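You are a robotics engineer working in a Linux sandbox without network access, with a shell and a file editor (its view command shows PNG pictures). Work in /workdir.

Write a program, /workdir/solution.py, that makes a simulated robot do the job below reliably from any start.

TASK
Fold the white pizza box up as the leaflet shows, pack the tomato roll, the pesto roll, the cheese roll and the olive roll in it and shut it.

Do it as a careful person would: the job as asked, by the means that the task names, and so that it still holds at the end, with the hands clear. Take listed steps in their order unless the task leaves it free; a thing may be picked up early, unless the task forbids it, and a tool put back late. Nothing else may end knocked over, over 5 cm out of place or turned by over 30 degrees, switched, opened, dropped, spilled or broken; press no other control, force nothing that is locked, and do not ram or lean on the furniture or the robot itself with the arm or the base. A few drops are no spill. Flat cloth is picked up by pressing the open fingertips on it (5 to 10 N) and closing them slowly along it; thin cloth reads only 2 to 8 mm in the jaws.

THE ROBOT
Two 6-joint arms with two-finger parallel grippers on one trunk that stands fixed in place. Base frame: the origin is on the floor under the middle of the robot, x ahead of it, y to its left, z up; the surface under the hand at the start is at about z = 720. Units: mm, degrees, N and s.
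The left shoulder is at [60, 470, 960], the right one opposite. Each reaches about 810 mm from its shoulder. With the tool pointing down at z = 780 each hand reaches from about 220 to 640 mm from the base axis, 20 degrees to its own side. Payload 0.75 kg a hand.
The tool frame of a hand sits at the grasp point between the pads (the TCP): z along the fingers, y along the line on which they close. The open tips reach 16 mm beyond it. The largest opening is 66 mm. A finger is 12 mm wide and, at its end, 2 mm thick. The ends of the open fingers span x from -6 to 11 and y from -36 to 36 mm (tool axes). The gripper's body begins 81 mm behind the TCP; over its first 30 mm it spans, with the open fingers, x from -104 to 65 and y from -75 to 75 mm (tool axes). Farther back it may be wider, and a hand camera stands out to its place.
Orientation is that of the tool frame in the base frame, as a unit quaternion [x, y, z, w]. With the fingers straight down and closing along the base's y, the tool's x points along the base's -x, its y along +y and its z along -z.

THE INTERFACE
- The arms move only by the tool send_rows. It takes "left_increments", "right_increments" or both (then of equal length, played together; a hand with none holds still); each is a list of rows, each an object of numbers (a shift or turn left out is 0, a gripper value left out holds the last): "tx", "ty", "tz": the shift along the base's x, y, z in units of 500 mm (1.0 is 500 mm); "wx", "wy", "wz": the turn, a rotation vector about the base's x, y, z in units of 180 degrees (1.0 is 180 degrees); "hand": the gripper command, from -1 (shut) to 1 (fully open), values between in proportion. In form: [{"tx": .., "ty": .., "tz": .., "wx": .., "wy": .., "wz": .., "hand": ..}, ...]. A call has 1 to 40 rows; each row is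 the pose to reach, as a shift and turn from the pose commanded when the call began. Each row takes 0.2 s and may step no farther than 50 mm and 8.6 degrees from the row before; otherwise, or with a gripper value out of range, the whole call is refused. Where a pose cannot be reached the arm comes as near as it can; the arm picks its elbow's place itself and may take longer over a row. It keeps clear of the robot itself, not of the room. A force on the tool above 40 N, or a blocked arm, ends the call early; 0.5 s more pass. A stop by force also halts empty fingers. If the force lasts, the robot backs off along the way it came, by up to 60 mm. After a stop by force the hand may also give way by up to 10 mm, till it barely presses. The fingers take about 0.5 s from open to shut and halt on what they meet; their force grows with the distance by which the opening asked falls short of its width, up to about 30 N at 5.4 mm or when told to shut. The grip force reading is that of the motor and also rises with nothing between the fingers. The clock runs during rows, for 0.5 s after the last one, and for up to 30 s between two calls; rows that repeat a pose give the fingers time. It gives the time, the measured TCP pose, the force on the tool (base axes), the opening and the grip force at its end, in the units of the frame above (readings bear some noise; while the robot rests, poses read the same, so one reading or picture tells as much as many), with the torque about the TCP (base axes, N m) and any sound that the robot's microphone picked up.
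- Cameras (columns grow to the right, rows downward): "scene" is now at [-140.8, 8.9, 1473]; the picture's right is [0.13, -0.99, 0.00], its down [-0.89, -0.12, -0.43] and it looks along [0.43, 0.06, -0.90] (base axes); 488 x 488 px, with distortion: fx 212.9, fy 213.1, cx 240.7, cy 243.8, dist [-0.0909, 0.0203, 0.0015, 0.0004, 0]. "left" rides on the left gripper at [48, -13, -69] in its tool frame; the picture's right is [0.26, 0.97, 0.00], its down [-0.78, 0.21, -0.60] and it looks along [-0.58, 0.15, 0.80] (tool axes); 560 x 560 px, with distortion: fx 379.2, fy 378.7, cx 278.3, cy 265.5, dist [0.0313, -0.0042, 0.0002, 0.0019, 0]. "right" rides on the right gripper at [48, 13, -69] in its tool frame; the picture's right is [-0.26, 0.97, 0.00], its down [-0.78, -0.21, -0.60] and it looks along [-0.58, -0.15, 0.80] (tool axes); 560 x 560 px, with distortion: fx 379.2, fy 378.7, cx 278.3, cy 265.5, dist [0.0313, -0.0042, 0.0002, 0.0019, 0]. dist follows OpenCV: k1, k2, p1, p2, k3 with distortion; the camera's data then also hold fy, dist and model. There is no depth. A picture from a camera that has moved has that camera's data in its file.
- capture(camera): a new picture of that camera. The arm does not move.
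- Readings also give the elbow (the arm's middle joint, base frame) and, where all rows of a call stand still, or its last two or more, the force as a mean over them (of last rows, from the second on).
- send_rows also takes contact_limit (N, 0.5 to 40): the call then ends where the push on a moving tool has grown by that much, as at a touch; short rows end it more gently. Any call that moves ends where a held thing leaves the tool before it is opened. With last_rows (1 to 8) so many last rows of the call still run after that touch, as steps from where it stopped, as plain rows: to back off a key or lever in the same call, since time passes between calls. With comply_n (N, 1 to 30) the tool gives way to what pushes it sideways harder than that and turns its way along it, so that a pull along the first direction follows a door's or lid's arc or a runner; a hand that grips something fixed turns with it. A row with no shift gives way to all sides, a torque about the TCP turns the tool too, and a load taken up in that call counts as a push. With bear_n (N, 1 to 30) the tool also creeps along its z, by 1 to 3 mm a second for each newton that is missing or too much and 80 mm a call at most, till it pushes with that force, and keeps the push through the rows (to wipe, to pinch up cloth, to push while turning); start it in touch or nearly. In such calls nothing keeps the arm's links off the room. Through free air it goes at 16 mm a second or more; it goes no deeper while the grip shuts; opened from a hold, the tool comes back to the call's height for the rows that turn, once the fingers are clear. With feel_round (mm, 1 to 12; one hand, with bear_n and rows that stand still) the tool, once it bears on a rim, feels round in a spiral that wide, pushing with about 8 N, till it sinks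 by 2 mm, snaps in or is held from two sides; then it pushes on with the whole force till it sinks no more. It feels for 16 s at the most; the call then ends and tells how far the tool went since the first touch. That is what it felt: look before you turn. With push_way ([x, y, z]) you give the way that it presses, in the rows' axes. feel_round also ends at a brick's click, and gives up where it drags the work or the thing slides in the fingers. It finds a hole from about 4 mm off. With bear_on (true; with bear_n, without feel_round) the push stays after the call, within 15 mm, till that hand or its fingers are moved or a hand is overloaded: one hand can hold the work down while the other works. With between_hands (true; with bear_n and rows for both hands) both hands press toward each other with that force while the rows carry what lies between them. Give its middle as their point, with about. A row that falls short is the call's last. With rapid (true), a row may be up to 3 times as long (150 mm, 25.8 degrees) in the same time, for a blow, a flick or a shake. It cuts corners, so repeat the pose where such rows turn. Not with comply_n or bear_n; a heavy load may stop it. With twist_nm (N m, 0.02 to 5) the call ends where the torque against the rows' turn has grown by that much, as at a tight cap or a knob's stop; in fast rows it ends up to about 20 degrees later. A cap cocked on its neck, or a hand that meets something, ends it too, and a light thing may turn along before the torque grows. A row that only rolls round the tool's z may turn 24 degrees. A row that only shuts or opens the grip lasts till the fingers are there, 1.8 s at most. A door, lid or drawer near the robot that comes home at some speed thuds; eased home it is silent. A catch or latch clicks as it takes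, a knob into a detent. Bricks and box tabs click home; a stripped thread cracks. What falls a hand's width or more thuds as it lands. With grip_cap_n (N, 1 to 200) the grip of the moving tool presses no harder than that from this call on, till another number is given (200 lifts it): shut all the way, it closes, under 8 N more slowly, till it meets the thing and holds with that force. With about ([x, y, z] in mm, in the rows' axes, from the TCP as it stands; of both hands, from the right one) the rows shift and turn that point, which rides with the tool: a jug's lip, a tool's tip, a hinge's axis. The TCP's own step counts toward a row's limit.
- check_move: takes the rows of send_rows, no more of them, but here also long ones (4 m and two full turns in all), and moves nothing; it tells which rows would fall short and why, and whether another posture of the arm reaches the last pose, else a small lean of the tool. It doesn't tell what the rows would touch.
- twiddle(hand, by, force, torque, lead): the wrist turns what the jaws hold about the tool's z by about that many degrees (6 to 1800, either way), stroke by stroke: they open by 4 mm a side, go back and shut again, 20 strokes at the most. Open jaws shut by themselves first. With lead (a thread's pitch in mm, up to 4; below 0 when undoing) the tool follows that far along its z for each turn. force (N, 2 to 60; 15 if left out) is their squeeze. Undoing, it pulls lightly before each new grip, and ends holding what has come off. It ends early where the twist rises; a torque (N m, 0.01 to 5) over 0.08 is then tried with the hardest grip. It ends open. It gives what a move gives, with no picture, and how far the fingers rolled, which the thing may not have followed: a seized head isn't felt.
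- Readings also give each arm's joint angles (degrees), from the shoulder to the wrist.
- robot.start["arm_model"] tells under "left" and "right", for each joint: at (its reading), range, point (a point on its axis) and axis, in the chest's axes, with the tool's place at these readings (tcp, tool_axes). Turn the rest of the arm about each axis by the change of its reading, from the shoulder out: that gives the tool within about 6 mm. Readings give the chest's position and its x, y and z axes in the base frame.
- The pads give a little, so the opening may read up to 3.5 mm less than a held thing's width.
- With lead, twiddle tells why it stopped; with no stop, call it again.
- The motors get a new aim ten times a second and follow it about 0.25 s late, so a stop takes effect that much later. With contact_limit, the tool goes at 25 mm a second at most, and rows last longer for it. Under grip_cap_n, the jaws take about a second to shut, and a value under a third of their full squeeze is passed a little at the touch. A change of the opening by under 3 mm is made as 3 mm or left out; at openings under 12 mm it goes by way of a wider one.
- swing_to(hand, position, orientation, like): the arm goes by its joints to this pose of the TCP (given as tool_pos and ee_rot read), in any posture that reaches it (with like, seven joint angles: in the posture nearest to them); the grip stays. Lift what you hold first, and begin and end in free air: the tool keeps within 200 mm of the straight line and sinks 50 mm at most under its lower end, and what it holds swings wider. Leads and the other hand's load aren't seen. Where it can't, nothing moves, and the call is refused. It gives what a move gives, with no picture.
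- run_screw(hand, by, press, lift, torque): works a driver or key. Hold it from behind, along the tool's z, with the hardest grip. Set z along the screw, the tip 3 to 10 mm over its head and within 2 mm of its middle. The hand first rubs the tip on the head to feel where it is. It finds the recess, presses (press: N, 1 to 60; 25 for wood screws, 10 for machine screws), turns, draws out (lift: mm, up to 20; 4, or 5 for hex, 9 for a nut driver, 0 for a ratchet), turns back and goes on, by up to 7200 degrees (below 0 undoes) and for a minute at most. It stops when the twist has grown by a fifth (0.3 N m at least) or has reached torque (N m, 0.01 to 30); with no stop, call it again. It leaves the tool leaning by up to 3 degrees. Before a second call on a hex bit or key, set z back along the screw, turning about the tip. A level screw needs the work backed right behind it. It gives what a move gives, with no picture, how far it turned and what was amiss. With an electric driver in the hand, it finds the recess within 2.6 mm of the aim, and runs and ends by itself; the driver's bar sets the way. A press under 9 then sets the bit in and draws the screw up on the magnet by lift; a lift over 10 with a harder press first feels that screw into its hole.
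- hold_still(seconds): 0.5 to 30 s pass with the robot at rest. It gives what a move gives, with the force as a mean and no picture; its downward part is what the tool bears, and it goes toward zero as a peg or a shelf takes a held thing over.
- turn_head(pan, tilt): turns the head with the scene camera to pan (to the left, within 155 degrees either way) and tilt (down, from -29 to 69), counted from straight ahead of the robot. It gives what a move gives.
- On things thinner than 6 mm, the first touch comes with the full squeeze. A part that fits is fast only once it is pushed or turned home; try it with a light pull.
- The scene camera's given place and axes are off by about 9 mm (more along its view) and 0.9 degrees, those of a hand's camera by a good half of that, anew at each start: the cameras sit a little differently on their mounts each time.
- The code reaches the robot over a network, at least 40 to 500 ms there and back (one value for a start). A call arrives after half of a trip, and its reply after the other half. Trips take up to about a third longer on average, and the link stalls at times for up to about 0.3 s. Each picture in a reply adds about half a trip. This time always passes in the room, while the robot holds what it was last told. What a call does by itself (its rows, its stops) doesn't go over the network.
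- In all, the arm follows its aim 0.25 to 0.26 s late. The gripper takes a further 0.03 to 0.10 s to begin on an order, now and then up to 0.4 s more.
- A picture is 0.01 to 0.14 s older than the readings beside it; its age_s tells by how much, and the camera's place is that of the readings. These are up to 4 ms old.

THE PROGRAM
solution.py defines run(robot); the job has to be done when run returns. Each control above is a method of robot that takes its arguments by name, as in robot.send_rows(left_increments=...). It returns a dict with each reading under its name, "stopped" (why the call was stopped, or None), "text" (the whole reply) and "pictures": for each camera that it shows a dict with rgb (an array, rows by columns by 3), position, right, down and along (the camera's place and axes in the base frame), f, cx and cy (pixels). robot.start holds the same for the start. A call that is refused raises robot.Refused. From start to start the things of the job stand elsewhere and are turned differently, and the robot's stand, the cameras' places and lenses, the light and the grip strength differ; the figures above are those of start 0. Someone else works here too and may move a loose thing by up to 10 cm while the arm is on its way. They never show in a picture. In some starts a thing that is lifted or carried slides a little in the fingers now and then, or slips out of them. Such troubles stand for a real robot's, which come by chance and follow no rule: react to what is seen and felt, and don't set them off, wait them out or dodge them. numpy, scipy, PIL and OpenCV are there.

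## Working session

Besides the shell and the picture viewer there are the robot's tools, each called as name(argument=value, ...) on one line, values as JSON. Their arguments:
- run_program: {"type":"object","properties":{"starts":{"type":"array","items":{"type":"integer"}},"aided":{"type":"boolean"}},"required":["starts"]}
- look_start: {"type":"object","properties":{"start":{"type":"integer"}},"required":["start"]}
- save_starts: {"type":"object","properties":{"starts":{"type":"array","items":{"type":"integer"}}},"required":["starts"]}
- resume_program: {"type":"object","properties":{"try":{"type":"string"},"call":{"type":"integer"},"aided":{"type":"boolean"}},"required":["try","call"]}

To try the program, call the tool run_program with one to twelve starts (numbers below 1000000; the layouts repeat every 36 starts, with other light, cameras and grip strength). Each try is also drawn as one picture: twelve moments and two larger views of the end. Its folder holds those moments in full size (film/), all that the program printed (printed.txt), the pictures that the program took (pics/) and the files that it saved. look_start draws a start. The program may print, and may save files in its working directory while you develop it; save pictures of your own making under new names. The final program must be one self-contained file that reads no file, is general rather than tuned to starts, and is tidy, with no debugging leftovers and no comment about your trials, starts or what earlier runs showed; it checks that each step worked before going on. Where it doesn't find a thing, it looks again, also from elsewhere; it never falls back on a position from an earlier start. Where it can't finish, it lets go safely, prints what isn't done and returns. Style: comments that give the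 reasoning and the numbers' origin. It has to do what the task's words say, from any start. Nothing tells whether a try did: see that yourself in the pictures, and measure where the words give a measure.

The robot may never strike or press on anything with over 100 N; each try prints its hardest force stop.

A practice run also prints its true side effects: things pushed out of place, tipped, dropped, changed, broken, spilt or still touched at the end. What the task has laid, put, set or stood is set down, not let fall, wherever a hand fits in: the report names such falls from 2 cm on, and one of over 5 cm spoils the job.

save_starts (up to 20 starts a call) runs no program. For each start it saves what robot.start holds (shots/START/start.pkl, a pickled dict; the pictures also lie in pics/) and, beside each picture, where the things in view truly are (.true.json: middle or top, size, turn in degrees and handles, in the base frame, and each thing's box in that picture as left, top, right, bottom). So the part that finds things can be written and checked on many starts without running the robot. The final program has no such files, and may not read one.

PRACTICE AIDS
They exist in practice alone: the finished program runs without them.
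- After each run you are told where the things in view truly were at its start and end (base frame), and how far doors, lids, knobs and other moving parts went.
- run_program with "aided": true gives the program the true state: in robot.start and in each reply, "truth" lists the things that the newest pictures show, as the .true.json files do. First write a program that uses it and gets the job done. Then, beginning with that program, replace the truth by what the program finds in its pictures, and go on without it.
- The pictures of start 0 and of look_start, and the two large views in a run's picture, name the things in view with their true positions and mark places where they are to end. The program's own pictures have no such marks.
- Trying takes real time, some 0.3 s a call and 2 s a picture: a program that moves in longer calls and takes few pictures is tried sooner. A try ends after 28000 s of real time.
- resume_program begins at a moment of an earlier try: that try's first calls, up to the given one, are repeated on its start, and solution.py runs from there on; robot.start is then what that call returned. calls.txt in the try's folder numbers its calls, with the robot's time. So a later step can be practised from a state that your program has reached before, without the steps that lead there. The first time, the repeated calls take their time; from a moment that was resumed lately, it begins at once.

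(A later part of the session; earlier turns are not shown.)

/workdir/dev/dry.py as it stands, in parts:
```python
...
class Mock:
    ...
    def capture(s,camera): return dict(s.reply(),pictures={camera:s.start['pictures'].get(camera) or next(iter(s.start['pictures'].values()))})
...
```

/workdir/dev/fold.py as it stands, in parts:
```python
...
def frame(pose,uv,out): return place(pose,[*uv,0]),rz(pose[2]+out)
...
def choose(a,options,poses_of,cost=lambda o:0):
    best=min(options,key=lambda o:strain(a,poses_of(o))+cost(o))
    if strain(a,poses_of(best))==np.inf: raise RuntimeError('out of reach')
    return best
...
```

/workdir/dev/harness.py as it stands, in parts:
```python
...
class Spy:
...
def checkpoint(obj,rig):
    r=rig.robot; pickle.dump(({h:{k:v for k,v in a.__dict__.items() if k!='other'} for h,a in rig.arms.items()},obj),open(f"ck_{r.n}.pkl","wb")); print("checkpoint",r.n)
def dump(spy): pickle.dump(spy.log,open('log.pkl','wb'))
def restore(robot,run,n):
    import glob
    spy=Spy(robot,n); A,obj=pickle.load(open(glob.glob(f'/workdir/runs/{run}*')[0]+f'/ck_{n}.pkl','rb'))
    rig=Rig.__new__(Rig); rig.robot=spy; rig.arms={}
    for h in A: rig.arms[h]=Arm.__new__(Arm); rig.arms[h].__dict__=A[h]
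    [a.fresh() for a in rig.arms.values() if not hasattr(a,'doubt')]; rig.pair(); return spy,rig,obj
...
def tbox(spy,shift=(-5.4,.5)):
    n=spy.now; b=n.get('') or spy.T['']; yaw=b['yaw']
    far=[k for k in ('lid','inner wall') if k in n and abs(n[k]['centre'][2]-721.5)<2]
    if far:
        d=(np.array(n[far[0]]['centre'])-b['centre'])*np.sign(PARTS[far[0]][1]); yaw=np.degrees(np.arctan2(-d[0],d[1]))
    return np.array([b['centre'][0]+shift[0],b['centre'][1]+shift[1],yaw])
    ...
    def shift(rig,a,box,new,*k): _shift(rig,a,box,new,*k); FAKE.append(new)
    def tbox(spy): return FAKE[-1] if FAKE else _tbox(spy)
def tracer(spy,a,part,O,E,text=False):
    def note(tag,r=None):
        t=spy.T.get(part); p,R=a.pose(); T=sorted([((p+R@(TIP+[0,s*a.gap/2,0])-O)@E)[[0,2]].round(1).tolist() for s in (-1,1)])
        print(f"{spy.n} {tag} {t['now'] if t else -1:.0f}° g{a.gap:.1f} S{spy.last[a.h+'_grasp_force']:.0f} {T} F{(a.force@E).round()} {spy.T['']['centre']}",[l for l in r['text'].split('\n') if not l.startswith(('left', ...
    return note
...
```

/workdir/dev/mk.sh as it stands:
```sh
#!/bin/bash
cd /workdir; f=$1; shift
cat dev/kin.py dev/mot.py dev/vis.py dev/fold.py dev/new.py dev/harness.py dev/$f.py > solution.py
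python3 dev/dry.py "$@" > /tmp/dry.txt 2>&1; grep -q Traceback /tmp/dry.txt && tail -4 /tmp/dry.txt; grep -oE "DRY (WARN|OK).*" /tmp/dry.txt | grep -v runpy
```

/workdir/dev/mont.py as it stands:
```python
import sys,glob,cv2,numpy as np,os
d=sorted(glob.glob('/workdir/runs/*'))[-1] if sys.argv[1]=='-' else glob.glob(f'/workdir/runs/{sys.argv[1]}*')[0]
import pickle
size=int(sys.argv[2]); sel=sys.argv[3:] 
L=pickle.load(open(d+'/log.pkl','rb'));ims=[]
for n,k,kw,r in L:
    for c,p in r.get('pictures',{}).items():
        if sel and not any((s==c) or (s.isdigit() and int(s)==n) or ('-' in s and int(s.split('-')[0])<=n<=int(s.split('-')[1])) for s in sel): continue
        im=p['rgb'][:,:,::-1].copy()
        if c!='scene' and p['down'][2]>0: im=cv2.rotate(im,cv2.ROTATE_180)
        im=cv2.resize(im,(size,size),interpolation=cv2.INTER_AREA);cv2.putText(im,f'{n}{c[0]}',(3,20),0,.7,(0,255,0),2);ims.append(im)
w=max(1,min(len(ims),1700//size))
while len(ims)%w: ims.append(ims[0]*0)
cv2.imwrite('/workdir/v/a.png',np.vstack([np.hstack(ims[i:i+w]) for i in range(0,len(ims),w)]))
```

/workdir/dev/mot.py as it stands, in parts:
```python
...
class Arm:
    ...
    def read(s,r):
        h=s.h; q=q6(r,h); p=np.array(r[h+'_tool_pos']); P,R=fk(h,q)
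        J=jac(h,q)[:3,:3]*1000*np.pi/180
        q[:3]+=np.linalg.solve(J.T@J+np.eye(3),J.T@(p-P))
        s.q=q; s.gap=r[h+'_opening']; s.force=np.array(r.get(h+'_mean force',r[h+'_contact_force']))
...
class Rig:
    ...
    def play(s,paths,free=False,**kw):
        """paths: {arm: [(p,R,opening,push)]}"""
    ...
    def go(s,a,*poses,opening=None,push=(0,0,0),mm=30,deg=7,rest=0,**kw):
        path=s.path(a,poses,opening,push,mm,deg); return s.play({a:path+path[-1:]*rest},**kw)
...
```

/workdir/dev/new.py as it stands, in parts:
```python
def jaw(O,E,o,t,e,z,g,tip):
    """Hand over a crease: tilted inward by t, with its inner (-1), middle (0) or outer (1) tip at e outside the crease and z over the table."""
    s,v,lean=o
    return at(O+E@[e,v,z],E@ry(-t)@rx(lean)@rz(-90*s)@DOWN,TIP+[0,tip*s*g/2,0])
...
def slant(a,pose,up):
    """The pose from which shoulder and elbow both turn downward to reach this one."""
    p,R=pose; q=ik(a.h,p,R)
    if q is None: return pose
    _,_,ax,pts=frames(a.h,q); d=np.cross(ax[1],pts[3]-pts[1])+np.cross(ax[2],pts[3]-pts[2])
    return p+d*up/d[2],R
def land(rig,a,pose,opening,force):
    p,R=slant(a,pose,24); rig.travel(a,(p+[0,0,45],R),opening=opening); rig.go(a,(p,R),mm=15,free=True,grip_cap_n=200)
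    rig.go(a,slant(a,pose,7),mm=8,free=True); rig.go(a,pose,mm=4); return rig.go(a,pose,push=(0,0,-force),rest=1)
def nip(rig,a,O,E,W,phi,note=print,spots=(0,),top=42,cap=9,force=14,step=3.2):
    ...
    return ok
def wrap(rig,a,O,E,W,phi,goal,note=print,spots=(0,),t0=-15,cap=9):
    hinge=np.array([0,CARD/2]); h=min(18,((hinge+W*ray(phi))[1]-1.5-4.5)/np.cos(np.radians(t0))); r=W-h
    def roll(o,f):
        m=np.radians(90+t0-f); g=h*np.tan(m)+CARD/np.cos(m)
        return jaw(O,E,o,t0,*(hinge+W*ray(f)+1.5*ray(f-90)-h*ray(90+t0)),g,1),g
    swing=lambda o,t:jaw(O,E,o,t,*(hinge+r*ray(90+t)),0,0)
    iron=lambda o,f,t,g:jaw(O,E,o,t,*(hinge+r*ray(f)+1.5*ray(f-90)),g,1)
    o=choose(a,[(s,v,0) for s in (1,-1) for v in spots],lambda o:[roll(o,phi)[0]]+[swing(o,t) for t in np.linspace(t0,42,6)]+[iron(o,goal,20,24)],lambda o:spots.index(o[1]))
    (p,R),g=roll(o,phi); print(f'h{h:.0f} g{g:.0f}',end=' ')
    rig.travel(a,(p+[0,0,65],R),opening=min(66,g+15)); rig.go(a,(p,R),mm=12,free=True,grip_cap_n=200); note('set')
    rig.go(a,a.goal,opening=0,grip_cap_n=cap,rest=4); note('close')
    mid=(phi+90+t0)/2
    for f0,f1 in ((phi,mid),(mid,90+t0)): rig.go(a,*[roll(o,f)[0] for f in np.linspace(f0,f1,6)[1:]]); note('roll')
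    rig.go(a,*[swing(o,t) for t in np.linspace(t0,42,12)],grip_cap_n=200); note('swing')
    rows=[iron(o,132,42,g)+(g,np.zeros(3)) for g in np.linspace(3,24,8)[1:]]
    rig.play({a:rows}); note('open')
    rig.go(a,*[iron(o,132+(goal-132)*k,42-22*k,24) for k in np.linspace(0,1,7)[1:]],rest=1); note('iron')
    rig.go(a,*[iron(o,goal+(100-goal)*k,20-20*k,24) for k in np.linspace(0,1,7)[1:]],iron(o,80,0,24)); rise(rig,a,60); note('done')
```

resume_program(try="018_start35", call=38, aided=true)

```text
start 35: the program crashed; ended at 200 s after 52 calls; force stops 0; side effects: none; picture: runs/030_start35/film.png
truly, at the start (base frame, mm): white pizza box middle [417.0, 109.0, 721.0], turned 4.0 degrees; tomato roll middle [300.0, -289.0, 742.0], turned 177.0 degrees; white pizza box inside top [417.0, 111.0, 723.0], turned 4.0 degrees; pesto roll middle [390.0, -294.0, 742.0], turned -103.0 degrees; cheese roll middle [306.0, -193.0, 742.0], turned -23.0 degrees; olive roll middle [396.0, -198.0, 742.0], turned 57.0 degrees; white pizza box left side middle [293.0, 100.0, 721.0], turned to 0.0 degrees (shut 90.0, open 0.0); white pizza box left front ear middle [302.0, -19.0, 721.0], turned to -0.0 degrees (shut 90.0, open 0.0); white pizza box front wall middle [426.0, -10.0, 721.0], turned to -0.0 degrees (shut 90.0, open 0.0); white pizza box wall top middle [428.0, -39.0, 721.0], turned to -0.0 degrees (shut 90.0, open 0.0); white pizza box inner wall middle [430.0, -67.0, 721.0], turned to -0.0 degrees (shut 90.0, open 0.0); white pizza box left back ear middle [284.0, 219.0, 721.0], turned to 0.0 degrees (shut 90.0, open 0.0); white pizza box back wall middle [409.0, 229.0, 721.0], turned to -0.0 degrees (shut 90.0, open 0.0); serving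 board middle [348.0, -243.0, 726.0], turned 177.0 degrees; white pizza box right side middle [542.0, 119.0, 721.0], turned to 0.0 degrees (shut 90.0, open 0.0); white pizza box right front ear middle [550.0, -1.0, 721.0], turned to -0.0 degrees (shut 90.0, open 0.0)
truly, at the end (base frame, mm): white pizza box middle [389.0, 265.0, 722.0], turned -6.0 degrees; tomato roll middle [300.0, -289.0, 742.0], turned 177.0 degrees; white pizza box inside top [389.0, 267.0, 723.0], turned -6.0 degrees; pesto roll middle [390.0, -294.0, 742.0], turned -103.0 degrees; cheese roll middle [306.0, -193.0, 742.0], turned -23.0 degrees; olive roll middle [396.0, -198.0, 742.0], turned 57.0 degrees; white pizza box right side middle [513.0, 252.0, 722.0], turned to -0.0 degrees (shut 90.0, open 0.0); white pizza box right back ear middle [526.0, 370.0, 722.0], turned to 0.2 degrees (shut 90.0, open 0.0); white pizza box right front ear middle [500.0, 132.0, 722.0], turned to 0.0 degrees (shut 90.0, open 0.0); white pizza box back wall middle [402.0, 384.0, 722.0], turned to -0.0 degrees (shut 90.0, open 0.0); white pizza box right lid wing middle [529.0, 489.0, 722.0], turned to 0.0 degrees (shut 90.0, open 0.0); white pizza box front wall middle [376.0, 146.0, 722.0], turned to -0.0 degrees (shut 90.0, open 0.0); serving board middle [348.0, -243.0, 726.0], turned 177.0 degrees; white pizza box lid middle [414.0, 498.0, 722.0], turned to 0.0 degrees (shut 90.0, open 0.0); white pizza box wall top middle [373.0, 117.0, 722.0], turned to -0.0 degrees (shut 90.0, open 0.0); white pizza box inner wall middle [370.0, 89.0, 722.0], turned to -0.0 degrees (shut 90.0, open 0.0)
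truly, parts that move: white pizza box left side turns from 90 (shut) to 0 (open) degrees: 0 at the start, 0 to 0 on the way, 0 at the end; white pizza box left front ear turns from 90 (shut) to 0 (open) degrees: -0 at the start, -0 to -0 on the way, -0 at the end; white pizza box front wall turns from 90 (shut) to 0 (open) degrees: -0 at the start, -0 to -0 on the way, -0 at the end; white pizza box wall top turns from 90 (shut) to 0 (open) degrees: -0 at the start, -0 to -0 on the way, -0 at the end; white pizza box inner wall turns from 90 (shut) to 0 (open) degrees: -0 at the start, -0 to -0 on the way, -0 at the end; white pizza box left back ear turns from 90 (shut) to 0 (open) degrees: 0 at the start, 0 to 0 on the way, 0 at the end; white pizza box back wall turns from 90 (shut) to 0 (open) degrees: -0 at the start, -0 to -0 on the way, -0 at the end; white pizza box right side turns from 90 (shut) to 0 (open) degrees: 0 at the start, 0 to 0.1 on the way, -0 at the end
-- right side
52 set 0° g65.4 S0 [[-8.9, 4.5], [56.4, 1.2]] F[16. -7. 21.] [410.0, 264.0, 722.0] 
53 close 0° g52.8 S4 [[-2.1, 3.6], [50.6, 1.0]] F[11. -4. 20.] [411.0, 264.0, 721.0] 
54 top 0° g41.0 S0 [[-3.1, 4.4], [27.9, 31.3]] F[ 0.  4. 21.] [407.0, 264.0, 722.0] 
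-- right side
61 set 0° g64.6 S0 [[-8.9, 4.8], [55.6, 1.2]] F[16. -7. 21.] [408.0, 263.0, 722.0] 
62 close 0° g53.6 S3 [[-1.2, 4.0], [52.4, 1.4]] F[ 7. -2. 17.] [408.0, 263.0, 721.0] 
63 top 0° g39.9 S0 [[-0.7, 4.8], [29.6, 30.8]] F[-0.  4. 22.] [405.0, 264.0, 722.0] 
-- right side
70 set 0° g65.0 S0 [[-8.8, 4.8], [56.1, 1.3]] F[14. -5. 22.] [405.0, 263.0, 722.0] 
71 close 0° g53.6 S4 [[-1.4, 4.0], [52.2, 1.4]] F[ 5. -1. 18.] [406.0, 263.0, 721.0] 
72 top 0° g42.2 S0 [[-2.6, 4.3], [29.5, 31.7]] F[ 0.  4. 20.] [402.0, 264.0, 722.0] 
checkpoint 74
h12 g26 76 set 0° g41.0 S0 [[15.1, 11.4], [55.2, 2.6]] F[-24.   8.   6.] [403.0, 263.0, 722.0] 
77 close -0° g10.3 S0 [[32.3, 5.6], [42.4, 3.6]] F[11. -4.  1.] [396.0, 265.0, 722.0] 
78 roll -0° g0.0 S12 [[28.3, 28.5], [28.3, 28.5]] F[ 28. -11.  -8.] [389.0, 265.0, 722.0] 
79 roll -0° g0.0 S12 [[9.1, 41.3], [9.1, 41.3]] F[25. -9. -6.] [389.0, 265.0, 722.0] 
80 swing -0° g0.0 S11 [[-27.5, 30.0], [-27.5, 30.0]] F[ 5. -1.  4.] [389.0, 265.0, 722.0] 
81 open -0° g23.9 S0 [[-44.2, 16.1], [-26.4, 32.1]] F[1. 0. 5.] [389.0, 265.0, 722.0] 
82 iron -0° g23.9 S0 [[-58.8, 7.8], [-36.3, 15.9]] F[-13.   6.   6.] [389.0, 265.0, 722.0] 
84 done -0° g23.9 S0 [[-14.0, 101.2], [9.9, 101.2]] F[-3.  0. -9.] [389.0, 265.0, 722.0] 
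-- left side
Traceback (most recent call last):
  File "solution.py", line 472, in run
    nip(rig,L,O,E,51.2,phi,tracer(spy,L,part,O,E),spots)
    ~~~^^^^^^^^^^^^^^^^^^^^^^^^^^^^^^^^^^^^^^^^^^^^^^^^^
  File "solution.py", line 366, in nip
    o=choose(a,[(s,v,0) for s in (1,-1) for v in spots],lambda o:[slant(a,first(o),24),first(o)]+[jaw(O,E,o,t,-4,CARD,held,-1) for t in np.linspace(0,top,8)],lambda o:spots.index(o[1]))
  File "solution.py", line 305, in choose
    if strain(a,poses_of(best))==np.inf: raise RuntimeError('out of reach')
                                         ^^^^^^^^^^^^^^^^^^^^^^^^^^^^^^^^^^
RuntimeError: out of reach
```

```bash
cd /workdir; cat runs/030*/printed.txt | head -14
```

```text
-- right side
52 set 0° g65.4 S0 [[-8.9, 4.5], [56.4, 1.2]] F[16. -7. 21.] [410.0, 264.0, 722.0] 
53 close 0° g52.8 S4 [[-2.1, 3.6], [50.6, 1.0]] F[11. -4. 20.] [411.0, 264.0, 721.0] 
54 top 0° g41.0 S0 [[-3.1, 4.4], [27.9, 31.3]] F[ 0.  4. 21.] [407.0, 264.0, 722.0] 
-- right side
61 set 0° g64.6 S0 [[-8.9, 4.8], [55.6, 1.2]] F[16. -7. 21.] [408.0, 263.0, 722.0] 
62 close 0° g53.6 S3 [[-1.2, 4.0], [52.4, 1.4]] F[ 7. -2. 17.] [408.0, 263.0, 721.0] 
63 top 0° g39.9 S0 [[-0.7, 4.8], [29.6, 30.8]] F[-0.  4. 22.] [405.0, 264.0, 722.0] 
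-- right side
70 set 0° g65.0 S0 [[-8.8, 4.8], [56.1, 1.3]] F[14. -5. 22.] [405.0, 263.0, 722.0] 
71 close 0° g53.6 S4 [[-1.4, 4.0], [52.2, 1.4]] F[ 5. -1. 18.] [406.0, 263.0, 721.0] 
72 top 0° g42.2 S0 [[-2.6, 4.3], [29.5, 31.7]] F[ 0.  4. 20.] [402.0, 264.0, 722.0] 
checkpoint 74
h12 g26 76 set 0° g41.0 S0 [[15.1, 11.4], [55.2, 2.6]] F[-24.   8.   6.] [403.0, 263.0, 722.0] 
```

```bash
cd /workdir; cat dev/crop.py; cat > dev/e17.py <<'E'
def run(robot):
    spy,rig,b=restore(robot,'030',74); L=rig.arms['left']; R=rig.arms['right']
    try:
        for step,force in ((3.2,14),(4.2,8)):
            O,E=frame(tbox(spy),(99,0),0); tr=tracer(spy,L,'right side',O,E)
            def note(t): tr(t); spy.capture(camera='left')
            nip(rig,L,O,E,51.2,0,note,(30,),top=4,step=step,force=force)
    finally: dump(spy)
E
dev/mk.sh e17 030 74
```

```text
import sys
exec(open('/workdir/dev/lib.py').read())
run=sys.argv[1]; cam=sys.argv[2]; x0,y0,x1,y1=map(int,sys.argv[3].split(',')); z=float(sys.argv[4]); sel=list(map(int,sys.argv[5:]))
ims=[]
for i,c,p,st in shots(run):
    if c==cam and (not sel or i in sel):
        im=cv2.resize(p['rgb'][y0:y1,x0:x1,::-1],None,fx=z,fy=z,interpolation=cv2.INTER_CUBIC); cv2.putText(im,str(i),(3,20),0,.7,(0,255,0),2); ims.append(im)
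grid(ims,max(1,min(len(ims),1600//ims[0].shape[1])))
DRY OK 24 calls 32 s
```

resume_program(try="030_start35", call=74, aided=true)

```text
start 35: the program ran to its end; ended at 210 s after 24 calls; force stops 0; side effects: none; picture: runs/031_start35/film.png
truly, at the start (base frame, mm): white pizza box middle [417.0, 109.0, 721.0], turned 4.0 degrees; tomato roll middle [300.0, -289.0, 742.0], turned 177.0 degrees; white pizza box inside top [417.0, 111.0, 723.0], turned 4.0 degrees; pesto roll middle [390.0, -294.0, 742.0], turned -103.0 degrees; cheese roll middle [306.0, -193.0, 742.0], turned -23.0 degrees; olive roll middle [396.0, -198.0, 742.0], turned 57.0 degrees; white pizza box left side middle [293.0, 100.0, 721.0], turned to 0.0 degrees (shut 90.0, open 0.0); white pizza box left front ear middle [302.0, -19.0, 721.0], turned to -0.0 degrees (shut 90.0, open 0.0); white pizza box front wall middle [426.0, -10.0, 721.0], turned to -0.0 degrees (shut 90.0, open 0.0); white pizza box wall top middle [428.0, -39.0, 721.0], turned to -0.0 degrees (shut 90.0, open 0.0); white pizza box inner wall middle [430.0, -67.0, 721.0], turned to -0.0 degrees (shut 90.0, open 0.0); white pizza box left back ear middle [284.0, 219.0, 721.0], turned to 0.0 degrees (shut 90.0, open 0.0); white pizza box back wall middle [409.0, 229.0, 721.0], turned to -0.0 degrees (shut 90.0, open 0.0); serving board middle [348.0, -243.0, 726.0], turned 177.0 degrees; white pizza box right side middle [542.0, 119.0, 721.0], turned to 0.0 degrees (shut 90.0, open 0.0); white pizza box right front ear middle [550.0, -1.0, 721.0], turned to -0.0 degrees (shut 90.0, open 0.0)
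truly, at the end (base frame, mm): white pizza box middle [394.0, 264.0, 722.0], turned -5.0 degrees; tomato roll middle [300.0, -289.0, 742.0], turned 177.0 degrees; white pizza box inside top [394.0, 266.0, 723.0], turned -5.0 degrees; pesto roll middle [390.0, -294.0, 742.0], turned -103.0 degrees; cheese roll middle [306.0, -193.0, 742.0], turned -23.0 degrees; olive roll middle [396.0, -198.0, 742.0], turned 57.0 degrees; white pizza box right side middle [518.0, 253.0, 722.0], turned to 0.0 degrees (shut 90.0, open 0.0); white pizza box right back ear middle [528.0, 372.0, 722.0], turned to 0.2 degrees (shut 90.0, open 0.0); white pizza box right front ear middle [507.0, 134.0, 722.0], turned to 0.0 degrees (shut 90.0, open 0.0); white pizza box back wall middle [404.0, 384.0, 721.0], turned to -0.0 degrees (shut 90.0, open 0.0); white pizza box front wall middle [383.0, 145.0, 722.0], turned to 0.0 degrees (shut 90.0, open 0.0); white pizza box right lid wing middle [528.0, 491.0, 722.0], turned to 0.0 degrees (shut 90.0, open 0.0); white pizza box wall top middle [381.0, 116.0, 722.0], turned to -0.0 degrees (shut 90.0, open 0.0); white pizza box inner wall middle [378.0, 88.0, 722.0], turned to -0.0 degrees (shut 90.0, open 0.0); white pizza box lid middle [414.0, 498.0, 721.0], turned to 0.0 degrees (shut 90.0, open 0.0); serving board middle [348.0, -243.0, 726.0], turned 177.0 degrees
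truly, parts that move: white pizza box left side turns from 90 (shut) to 0 (open) degrees: 0 at the start, 0 to 0 on the way, 0 at the end; white pizza box left front ear turns from 90 (shut) to 0 (open) degrees: -0 at the start, -0 to -0 on the way, 0 at the end; white pizza box front wall turns from 90 (shut) to 0 (open) degrees: -0 at the start, -0 to -0 on the way, 0 at the end; white pizza box wall top turns from 90 (shut) to 0 (open) degrees: -0 at the start, -0 to -0 on the way, -0 at the end; white pizza box inner wall turns from 90 (shut) to 0 (open) degrees: -0 at the start, -0 to -0 on the way, -0 at the end; white pizza box left back ear turns from 90 (shut) to 0 (open) degrees: 0 at the start, 0 to 0 on the way, 0 at the end; white pizza box back wall turns from 90 (shut) to 0 (open) degrees: -0 at the start, -0 to -0 on the way, -0 at the end; white pizza box right side turns from 90 (shut) to 0 (open) degrees: 0 at the start, 0 to 6 on the way, 0 at the end
79 set 0° g65.0 S0 [[-8.4, 4.6], [56.5, 1.2]] F[15. -7. 22.] [403.0, 263.0, 722.0] 
81 close 0° g52.8 S1 [[-2.0, 3.6], [50.8, 1.1]] F[13. -4. 20.] [404.0, 263.0, 721.0] 
83 top 6° g49.0 S7 [[-3.1, 4.3], [45.8, 7.4]] F[21. -6.  3.] [400.0, 264.0, 721.0] 
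91 set 0° g65.0 S0 [[-7.7, 5.8], [57.1, 1.2]] F[14. -4. 17.] [400.0, 263.0, 722.0] 
93 close 0° g53.2 S3 [[0.3, 4.6], [53.4, 1.4]] F[ 9. -3. 12.] [400.0, 263.0, 722.0] 
95 top 0° g41.4 S0 [[3.8, 4.7], [45.2, 7.2]] F[20. -6. -4.] [397.0, 264.0, 721.0]
```

```bash
cd /workdir; python3 dev/mont.py - 560 left
```

```text
(no output)
```

View /workdir/v/a.png

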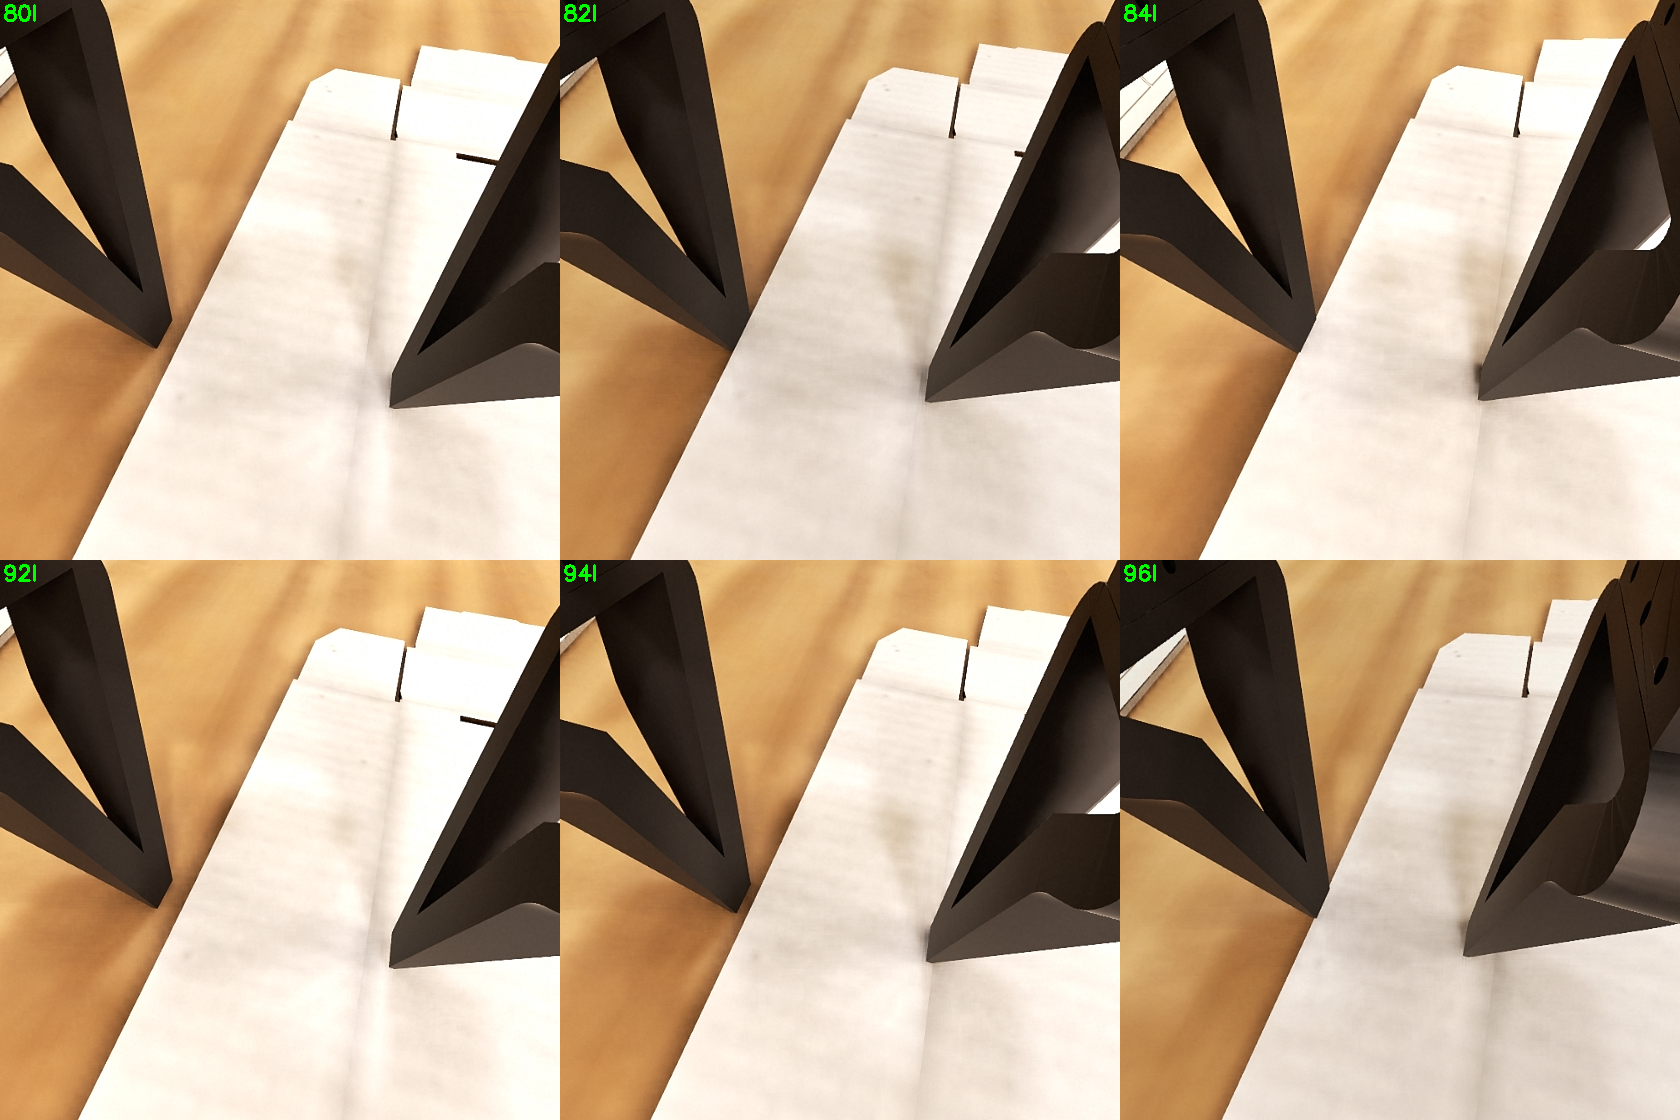

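```bash
cd /workdir; python3 - <<'E'
s=open('dev/new.py').read()
a=s.index("def nip"); b=s.index("def wrap")
s=s[:a]+'''def nip(rig,a,O,E,W,phi,note=print,spots=(0,),top=42,cap=14,force=20):
    edge=W*np.cos(np.radians(phi))+1.5*np.sin(np.radians(phi)); g=min(66,edge+16); tilt=lambda step:-np.degrees(step/W); t0=tilt(3.3) if phi<4 else -1
    first=lambda o:jaw(O,E,o,t0,edge+3.5,CARD+g*np.sin(np.radians(t0)),g,1)
    o=choose(a,[(s,v,0) for s in (1,-1) for v in spots],lambda o:[slant(a,first(o),24),first(o)]+[jaw(O,E,o,t,-4,CARD,W,-1) for t in np.linspace(0,top,8)],lambda o:spots.index(o[1]))
    land(rig,a,first(o),g,14); note('set')
    held=edge-1; e=edge+3.5-(g+held)/2; press=np.array([0,0,-force])
    row=lambda t,ask:jaw(O,E,o,t,e,CARD,held,-1)+(edge+ask,press)
    t1,t2=max(t0,tilt(2.6)),max(t0,tilt(1.7))
    rig.play({a:[row(t0,6.7)]*2+[row(t1,6.7)]*2+[row(t1,3.4)]*2+[row(t2,3.4)]*2+[row(t2,.1)]*2},grip_cap_n=cap); note('close')
    rig.play({a:[row(t,.1 if t<5 else -3.2 if t<20 else -6.5) for t in np.linspace(0,top,15)]}); note('top')
    held=a.gap; wide=min(66,held+12)
    rig.play({a:[jaw(O,E,o,top,e,CARD,g,-1)+(g,press*k) for g,k in zip(np.linspace(held,wide,5)[1:],(.5,.2,0,0))]},grip_cap_n=200)
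    p,R=a.goal; rig.go(a,(p+[0,0,8],R),(p+[0,0,70],R),mm=12,free=True)
'''+s[b:]
open('dev/new.py','w').write(s)
E
cat > dev/e16.py <<'E'
def run(robot):
    spy,rig,b=restore(robot,'030',74); L=rig.arms['left']; R=rig.arms['right']
    try:
        for part,uv,out,spots,force in (('right side',(99,0),0,(30,0),24),('left side',(-99,0),180,(0,-30),17)):
            for i in range(4):
                O,E=frame(tbox(spy),uv,out); print('--',part); phi=spy.T[part]['now']
                if phi>16 or i==3: break
                nip(rig,L,O,E,51.2,phi,tracer(spy,L,part,O,E),spots,force=force)
            if phi<16: return
            checkpoint(b,rig)
            wrap(rig,L,O,E,51.2,phi,160,tracer(spy,L,part,O,E),spots,t0=-12)
            if out==0: shift(rig,L,tbox(spy),np.array([450,300,0]),1)
        checkpoint(b,rig)
    finally: dump(spy)
E
dev/mk.sh e16 030 74
```

```text
DRY OK 27 calls 52 s
```

resume_program(try="030_start35", call=74, aided=true)

```text
start 35: the program ran to its end; ended at 224 s after 27 calls; force stops 0; side effects: none; picture: runs/032_start35/film.png
truly, at the start (base frame, mm): white pizza box middle [417.0, 109.0, 721.0], turned 4.0 degrees; tomato roll middle [300.0, -289.0, 742.0], turned 177.0 degrees; white pizza box inside top [417.0, 111.0, 723.0], turned 4.0 degrees; pesto roll middle [390.0, -294.0, 742.0], turned -103.0 degrees; cheese roll middle [306.0, -193.0, 742.0], turned -23.0 degrees; olive roll middle [396.0, -198.0, 742.0], turned 57.0 degrees; white pizza box left side middle [293.0, 100.0, 721.0], turned to 0.0 degrees (shut 90.0, open 0.0); white pizza box left front ear middle [302.0, -19.0, 721.0], turned to -0.0 degrees (shut 90.0, open 0.0); white pizza box front wall middle [426.0, -10.0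, 721.0], turned to -0.0 degrees (shut 90.0, open 0.0); white pizza box wall top middle [428.0, -39.0, 721.0], turned to -0.0 degrees (shut 90.0, open 0.0); white pizza box inner wall middle [430.0, -67.0, 721.0], turned to -0.0 degrees (shut 90.0, open 0.0); white pizza box left back ear middle [284.0, 219.0, 721.0], turned to 0.0 degrees (shut 90.0, open 0.0); white pizza box back wall middle [409.0, 229.0, 721.0], turned to -0.0 degrees (shut 90.0, open 0.0); serving board middle [348.0, -243.0, 726.0], turned 177.0 degrees; white pizza box right side middle [542.0, 119.0, 721.0], turned to 0.0 degrees (shut 90.0, open 0.0); white pizza box right front ear middle [550.0, -1.0, 721.0], turned to -0.0 degrees (shut 90.0, open 0.0)
truly, at the end (base frame, mm): white pizza box middle [391.0, 262.0, 722.0], turned -5.0 degrees; tomato roll middle [300.0, -289.0, 742.0], turned 177.0 degrees; white pizza box inside top [391.0, 263.0, 723.0], turned -5.0 degrees; pesto roll middle [390.0, -294.0, 742.0], turned -103.0 degrees; cheese roll middle [306.0, -193.0, 742.0], turned -23.0 degrees; olive roll middle [396.0, -198.0, 742.0], turned 57.0 degrees; white pizza box right side middle [516.0, 252.0, 722.0], turned to 0.0 degrees (shut 90.0, open 0.0); white pizza box right back ear middle [525.0, 371.0, 722.0], turned to 0.2 degrees (shut 90.0, open 0.0); white pizza box right front ear middle [506.0, 132.0, 722.0], turned to 0.0 degrees (shut 90.0, open 0.0); white pizza box back wall middle [401.0, 381.0, 721.0], turned to -0.0 degrees (shut 90.0, open 0.0); white pizza box front wall middle [382.0, 142.0, 722.0], turned to 0.1 degrees (shut 90.0, open 0.0); white pizza box wall top middle [380.0, 113.0, 722.0], turned to -0.0 degrees (shut 90.0, open 0.0); white pizza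 box inner wall middle [377.0, 85.0, 722.0], turned to -0.0 degrees (shut 90.0, open 0.0); white pizza box left side middle [267.0, 271.0, 722.0], turned to 0.0 degrees (shut 90.0, open 0.0); white pizza box right lid wing middle [524.0, 490.0, 722.0], turned to 0.0 degrees (shut 90.0, open 0.0); serving board middle [348.0, -243.0, 726.0], turned 177.0 degrees
truly, parts that move: white pizza box left side turns from 90 (shut) to 0 (open) degrees: 0 at the start, 0 to 0 on the way, 0 at the end; white pizza box left front ear turns from 90 (shut) to 0 (open) degrees: -0 at the start, -0 to -0 on the way, 0 at the end; white pizza box front wall turns from 90 (shut) to 0 (open) degrees: -0 at the start, -0 to 0.1 on the way, 0.1 at the end; white pizza box wall top turns from 90 (shut) to 0 (open) degrees: -0 at the start, -0 to -0 on the way, -0 at the end; white pizza box inner wall turns from 90 (shut) to 0 (open) degrees: -0 at the start, -0 to -0 on the way, -0 at the end; white pizza box left back ear turns from 90 (shut) to 0 (open) degrees: 0 at the start, 0 to 0 on the way, 0 at the end; white pizza box back wall turns from 90 (shut) to 0 (open) degrees: -0 at the start, -0 to -0 on the way, -0 at the end; white pizza box right side turns from 90 (shut) to 0 (open) degrees: 0 at the start, 0 to 1 on the way, 0 at the end
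-- right side
79 set 0° g65.4 S0 [[-9.1, 4.6], [56.2, 1.2]] F[15. -6. 19.] [403.0, 263.0, 722.0] 
80 close 1° g55.1 S9 [[-8.0, 4.1], [47.1, 2.3]] F[19. -6. 12.] [401.0, 264.0, 721.0] 
81 top 0° g41.8 S0 [[-9.0, 4.3], [23.1, 31.1]] F[-7.  8. 36.] [397.0, 264.0, 721.0] 
-- right side
88 set 0° g65.4 S0 [[-10.2, 4.8], [55.1, 1.1]] F[16. -7. 21.] [399.0, 262.0, 722.0] 
89 close 1° g55.1 S9 [[-7.8, 3.9], [47.2, 2.1]] F[21. -7. 11.] [397.0, 263.0, 721.0] 
90 top 0° g42.6 S0 [[-9.2, 4.5], [23.6, 31.6]] F[-4.  7. 35.] [392.0, 264.0, 721.0] 
-- right side
97 set 0° g65.4 S0 [[-8.4, 4.5], [56.9, 0.9]] F[16. -5. 22.] [394.0, 263.0, 722.0] 
98 close 1° g54.0 S6 [[-7.3, 4.0], [46.7, 2.2]] F[21. -6. 13.] [391.0, 264.0, 721.0] 
99 top 0° g41.4 S0 [[-7.0, 4.4], [24.5, 31.2]] F[-3.  9. 36.] [389.0, 264.0, 721.0] 
-- right side
```

```bash
cd /workdir; python3 - <<'E'
s=open('dev/new.py').read()
a=s.index("    land(rig,a,first(o),g,14)"); b=s.index("    held=a.gap; wide")
s=s[:a]+'''    land(rig,a,first(o),g,12); note('set')
    held=edge+1; e=edge+3.5-(g+held)/2; press=np.array([0,0,-1.])
    row=lambda t,ask,f:jaw(O,E,o,t,e,CARD,held,-1)+(edge+ask,press*f)
    rig.play({a:[row(t0,2,12)]*2+[row(t0,2,force)]*2}); note('close')
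    rig.play({a:[row(t0+dt,-6,force) for dt in (0,0,.4,.8,1.2,1.7,2.5,4,6)]},grip_cap_n=7); note('lift')
    rig.play({a:[row(t,-6,np.interp(t,[5,20],[force,15])) for t in np.linspace(t0+6,top,13)[1:]]},grip_cap_n=cap); note('top'); press*=15
'''+s[b:]
s=s.replace('tilt(3.3)','tilt(3.4)').replace('cap=14','cap=12')
open('dev/new.py','w').write(s)
E
sed -i 's/(30,0),24)/(30,0),21)/; s/(0,-30),17)/(0,-30),19)/' dev/e16.py; dev/mk.sh e16 030 74
```

```text
DRY OK 30 calls 55 s
```

resume_program(try="030_start35", call=74, aided=true)

```text
start 35: the program ran to its end; ended at 230 s after 30 calls; force stops 0; side effects: none; picture: runs/033_start35/film.png
truly, at the start (base frame, mm): white pizza box middle [417.0, 109.0, 721.0], turned 4.0 degrees; tomato roll middle [300.0, -289.0, 742.0], turned 177.0 degrees; white pizza box inside top [417.0, 111.0, 723.0], turned 4.0 degrees; pesto roll middle [390.0, -294.0, 742.0], turned -103.0 degrees; cheese roll middle [306.0, -193.0, 742.0], turned -23.0 degrees; olive roll middle [396.0, -198.0, 742.0], turned 57.0 degrees; white pizza box left side middle [293.0, 100.0, 721.0], turned to 0.0 degrees (shut 90.0, open 0.0); white pizza box left front ear middle [302.0, -19.0, 721.0], turned to -0.0 degrees (shut 90.0, open 0.0); white pizza box front wall middle [426.0, -10.0, 721.0], turned to -0.0 degrees (shut 90.0, open 0.0); white pizza box wall top middle [428.0, -39.0, 721.0], turned to -0.0 degrees (shut 90.0, open 0.0); white pizza box inner wall middle [430.0, -67.0, 721.0], turned to -0.0 degrees (shut 90.0, open 0.0); white pizza box left back ear middle [284.0, 219.0, 721.0], turned to 0.0 degrees (shut 90.0, open 0.0); white pizza box back wall middle [409.0, 229.0, 721.0], turned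 to -0.0 degrees (shut 90.0, open 0.0); serving board middle [348.0, -243.0, 726.0], turned 177.0 degrees; white pizza box right side middle [542.0, 119.0, 721.0], turned to 0.0 degrees (shut 90.0, open 0.0); white pizza box right front ear middle [550.0, -1.0, 721.0], turned to -0.0 degrees (shut 90.0, open 0.0)
truly, at the end (base frame, mm): white pizza box middle [384.0, 264.0, 722.0], turned -4.0 degrees; tomato roll middle [300.0, -289.0, 742.0], turned 177.0 degrees; white pizza box inside top [384.0, 266.0, 723.0], turned -4.0 degrees; pesto roll middle [390.0, -294.0, 742.0], turned -103.0 degrees; cheese roll middle [306.0, -193.0, 742.0], turned -23.0 degrees; olive roll middle [396.0, -198.0, 742.0], turned 57.0 degrees; white pizza box right side middle [508.0, 256.0, 722.0], turned to 0.0 degrees (shut 90.0, open 0.0); white pizza box right front ear middle [500.0, 136.0, 722.0], turned to 0.0 degrees (shut 90.0, open 0.0); white pizza box right back ear middle [516.0, 375.0, 722.0], turned to 0.3 degrees (shut 90.0, open 0.0); white pizza box front wall middle [376.0, 145.0, 722.0], turned to 0.0 degrees (shut 90.0, open 0.0); white pizza box back wall middle [392.0, 384.0, 721.0], turned to -0.0 degrees (shut 90.0, open 0.0); white pizza box wall top middle [374.0, 116.0, 722.0], turned to -0.0 degrees (shut 90.0, open 0.0); white pizza box inner wall middle [372.0, 88.0, 722.0], turned to -0.0 degrees (shut 90.0, open 0.0); white pizza box left side middle [259.0, 273.0, 722.0], turned to 0.1 degrees (shut 90.0, open 0.0); white pizza box right lid wing middle [514.0, 494.0, 722.0], turned to 0.0 degrees (shut 90.0, open 0.0); serving board middle [348.0, -243.0, 726.0], turned 177.0 degrees
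truly, parts that move: white pizza box left side turns from 90 (shut) to 0 (open) degrees: 0 at the start, 0 to 0.1 on the way, 0.1 at the end; white pizza box left front ear turns from 90 (shut) to 0 (open) degrees: -0 at the start, -0 to -0 on the way, 0 at the end; white pizza box front wall turns from 90 (shut) to 0 (open) degrees: -0 at the start, -0 to -0 on the way, 0 at the end; white pizza box wall top turns from 90 (shut) to 0 (open) degrees: -0 at the start, -0 to -0 on the way, -0 at the end; white pizza box inner wall turns from 90 (shut) to 0 (open) degrees: -0 at the start, -0 to -0 on the way, -0 at the end; white pizza box left back ear turns from 90 (shut) to 0 (open) degrees: 0 at the start, 0 to 0 on the way, 0 at the end; white pizza box back wall turns from 90 (shut) to 0 (open) degrees: -0 at the start, -0 to -0 on the way, -0 at the end; white pizza box right side turns from 90 (shut) to 0 (open) degrees: 0 at the start, 0 to 4.5 on the way, 0 at the end
-- right side
79 set 0° g65.0 S0 [[-9.1, 5.0], [55.8, 1.2]] F[ 4. -3. 20.] [403.0, 263.0, 722.0] 
80 close 0° g54.7 S4 [[-2.3, 4.1], [52.3, 1.4]] F[27. -9. 10.] [403.0, 263.0, 722.0] 
81 lift 4° g47.1 S5 [[-4.6, 4.4], [42.5, 5.6]] F[22. -7.  8.] [396.0, 265.0, 721.0] 
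82 top 0° g43.3 S0 [[-6.9, 4.7], [25.9, 32.8]] F[-3.  5. 24.] [395.0, 265.0, 722.0] 
-- right side
89 set 0° g65.4 S0 [[-9.6, 4.9], [55.7, 1.1]] F[ 8. -4. 18.] [396.0, 264.0, 722.0] 
90 close 0° g55.5 S4 [[-3.5, 4.3], [51.9, 1.5]] F[ 26. -10.   9.] [396.0, 264.0, 722.0] 
91 lift 4° g46.0 S3 [[-3.5, 4.3], [42.5, 5.5]] F[22. -7.  8.] [389.0, 265.0, 721.0] 
92 top -0° g42.9 S0 [[-6.1, 4.5], [26.5, 32.4]] F[-1.  5. 25.] [388.0, 266.0, 722.0] 
-- right side
99 set 0° g65.4 S0 [[-9.3, 5.0], [56.0, 1.1]] F[ 6. -3. 19.] [389.0, 264.0, 722.0] 
100 close 0° g53.6 S1 [[-2.8, 4.6], [50.7, 1.4]] F[15. -7. 15.] [389.0, 264.0, 722.0] 
101 lift 4° g46.7 S2 [[-3.4, 4.2], [43.3, 5.5]] F[21. -6.  9.] [383.0, 266.0, 721.0] 
102 top -0° g42.9 S0 [[-5.1, 4.7], [27.6, 32.4]] F[ 5.  2. 20.] [382.0, 266.0, 721.0] 
-- right side
```

```bash
cd /workdir; python3 - <<'E'
s=open('dev/new.py').read()
a=s.index("    land(rig,a,first(o),g,12)"); b=s.index("    held=a.gap; wide")
s=s[:a]+'''    press=np.array([0,0,-force]); land(rig,a,first(o),g,force); rig.go(a,a.goal,opening=edge+3,rest=1,push=press); note('close')
    held=edge+2; e=edge+3.5-(g+held)/2; rows=[]
    T=np.r_[t0+np.array([0,0,0,.4,.8,1.2,1.7,2.6,4,6.5]),np.linspace(t0+6.5,top,13)[1:]]
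    for i,t in enumerate(T):
        e-=pull*(2 if i<5 else .7); rows.append(jaw(O,E,o,t,e,CARD,held,-1)+(edge+(3 if i<6 else -6),press))
    rig.play({a:rows[:10]},grip_cap_n=cap); note('lift'); rig.play({a:rows[10:]}); note('top')
'''+s[b:]
s=s.replace('tilt(3.4)','tilt(3.3)').replace('cap=12','cap=9').replace('force=20','force=14,pull=1')
open('dev/new.py','w').write(s)
E
sed -i 's/(30,0),21)/(30,0),15)/; s/(0,-30),19)/(0,-30),13)/' dev/e16.py; dev/mk.sh e16 030 74
```

```text
DRY OK 30 calls 54 s
```

resume_program(try="030_start35", call=74, aided=true)

```text
start 35: the program ran to its end; ended at 225 s after 30 calls; force stops 0; side effects: none; picture: runs/034_start35/film.png
truly, at the start (base frame, mm): white pizza box middle [417.0, 109.0, 721.0], turned 4.0 degrees; tomato roll middle [300.0, -289.0, 742.0], turned 177.0 degrees; white pizza box inside top [417.0, 111.0, 723.0], turned 4.0 degrees; pesto roll middle [390.0, -294.0, 742.0], turned -103.0 degrees; cheese roll middle [306.0, -193.0, 742.0], turned -23.0 degrees; olive roll middle [396.0, -198.0, 742.0], turned 57.0 degrees; white pizza box left side middle [293.0, 100.0, 721.0], turned to 0.0 degrees (shut 90.0, open 0.0); white pizza box left front ear middle [302.0, -19.0, 721.0], turned to -0.0 degrees (shut 90.0, open 0.0); white pizza box front wall middle [426.0, -10.0, 721.0], turned to -0.0 degrees (shut 90.0, open 0.0); white pizza box wall top middle [428.0, -39.0, 721.0], turned to -0.0 degrees (shut 90.0, open 0.0); white pizza box inner wall middle [430.0, -67.0, 721.0], turned to -0.0 degrees (shut 90.0, open 0.0); white pizza box left back ear middle [284.0, 219.0, 721.0], turned to 0.0 degrees (shut 90.0, open 0.0); white pizza box back wall middle [409.0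, 229.0, 721.0], turned to -0.0 degrees (shut 90.0, open 0.0); serving board middle [348.0, -243.0, 726.0], turned 177.0 degrees; white pizza box right side middle [542.0, 119.0, 721.0], turned to 0.0 degrees (shut 90.0, open 0.0); white pizza box right front ear middle [550.0, -1.0, 721.0], turned to -0.0 degrees (shut 90.0, open 0.0)
truly, at the end (base frame, mm): white pizza box middle [329.0, 276.0, 722.0], turned -7.0 degrees; tomato roll middle [300.0, -289.0, 742.0], turned 177.0 degrees; white pizza box inside top [329.0, 277.0, 723.0], turned -7.0 degrees; pesto roll middle [390.0, -294.0, 742.0], turned -103.0 degrees; cheese roll middle [306.0, -193.0, 742.0], turned -23.0 degrees; olive roll middle [396.0, -198.0, 742.0], turned 57.0 degrees; white pizza box right side middle [452.0, 260.0, 722.0], turned to 0.0 degrees (shut 90.0, open 0.0); white pizza box right front ear middle [437.0, 141.0, 722.0], turned to 0.0 degrees (shut 90.0, open 0.0); white pizza box right back ear middle [467.0, 379.0, 722.0], turned to 0.2 degrees (shut 90.0, open 0.0); white pizza box front wall middle [314.0, 157.0, 722.0], turned to 0.0 degrees (shut 90.0, open 0.0); white pizza box back wall middle [343.0, 394.0, 721.0], turned to -0.0 degrees (shut 90.0, open 0.0); white pizza box wall top middle [310.0, 128.0, 722.0], turned to -0.0 degrees (shut 90.0, open 0.0); white pizza box inner wall middle [307.0, 100.0, 722.0], turned to -0.0 degrees (shut 90.0, open 0.0); white pizza box right lid wing middle [471.0, 497.0, 722.0], turned to 0.0 degrees (shut 90.0, open 0.0); serving board middle [348.0, -243.0, 726.0], turned 177.0 degrees; white pizza box lid middle [357.0, 508.0, 721.0], turned to 0.0 degrees (shut 90.0, open 0.0)
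truly, parts that move: white pizza box left side turns from 90 (shut) to 0 (open) degrees: 0 at the start, 0 to 0 on the way, 0 at the end; white pizza box left front ear turns from 90 (shut) to 0 (open) degrees: -0 at the start, -0 to -0 on the way, 0 at the end; white pizza box front wall turns from 90 (shut) to 0 (open) degrees: -0 at the start, -0 to -0 on the way, 0 at the end; white pizza box wall top turns from 90 (shut) to 0 (open) degrees: -0 at the start, -0 to -0 on the way, -0 at the end; white pizza box inner wall turns from 90 (shut) to 0 (open) degrees: -0 at the start, -0 to -0 on the way, -0 at the end; white pizza box left back ear turns from 90 (shut) to 0 (open) degrees: 0 at the start, 0 to 0 on the way, 0 at the end; white pizza box back wall turns from 90 (shut) to 0 (open) degrees: -0 at the start, -0 to -0 on the way, -0 at the end; white pizza box right side turns from 90 (shut) to 0 (open) degrees: 0 at the start, 0 to 4.6 on the way, 0 at the end
-- right side
80 close 0° g56.6 S5 [[-3.3, 4.1], [53.2, 1.4]] F[ 1.  0. 18.] [403.0, 263.0, 722.0] 
81 lift 5° g47.9 S4 [[-18.5, 4.2], [29.4, 6.1]] F[21. -7.  4.] [383.0, 267.0, 721.0] 
82 top 0° g42.9 S0 [[-26.3, 4.2], [6.4, 32.0]] F[10.  0. 15.] [377.0, 268.0, 721.0] 
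-- right side
90 close 0° g56.2 S4 [[-3.7, 3.7], [52.4, 1.1]] F[16. -6. 17.] [377.0, 267.0, 721.0] 
91 lift 4° g47.9 S5 [[-17.5, 4.1], [30.3, 6.3]] F[19. -6.  4.] [358.0, 271.0, 721.0] 
92 top 0° g42.6 S0 [[-24.9, 4.2], [7.5, 31.9]] F[10.  1. 17.] [352.0, 271.0, 721.0] 
-- right side
100 close 0° g56.2 S4 [[-1.1, 3.8], [55.1, 1.2]] F[14. -5. 17.] [353.0, 271.0, 721.0] 
101 lift 4° g48.3 S6 [[-17.2, 4.2], [31.0, 6.2]] F[17. -6.  3.] [335.0, 275.0, 721.0] 
102 top 0° g42.6 S0 [[-25.0, 4.0], [7.5, 31.6]] F[12.  0. 16.] [329.0, 276.0, 721.0] 
-- right side
```

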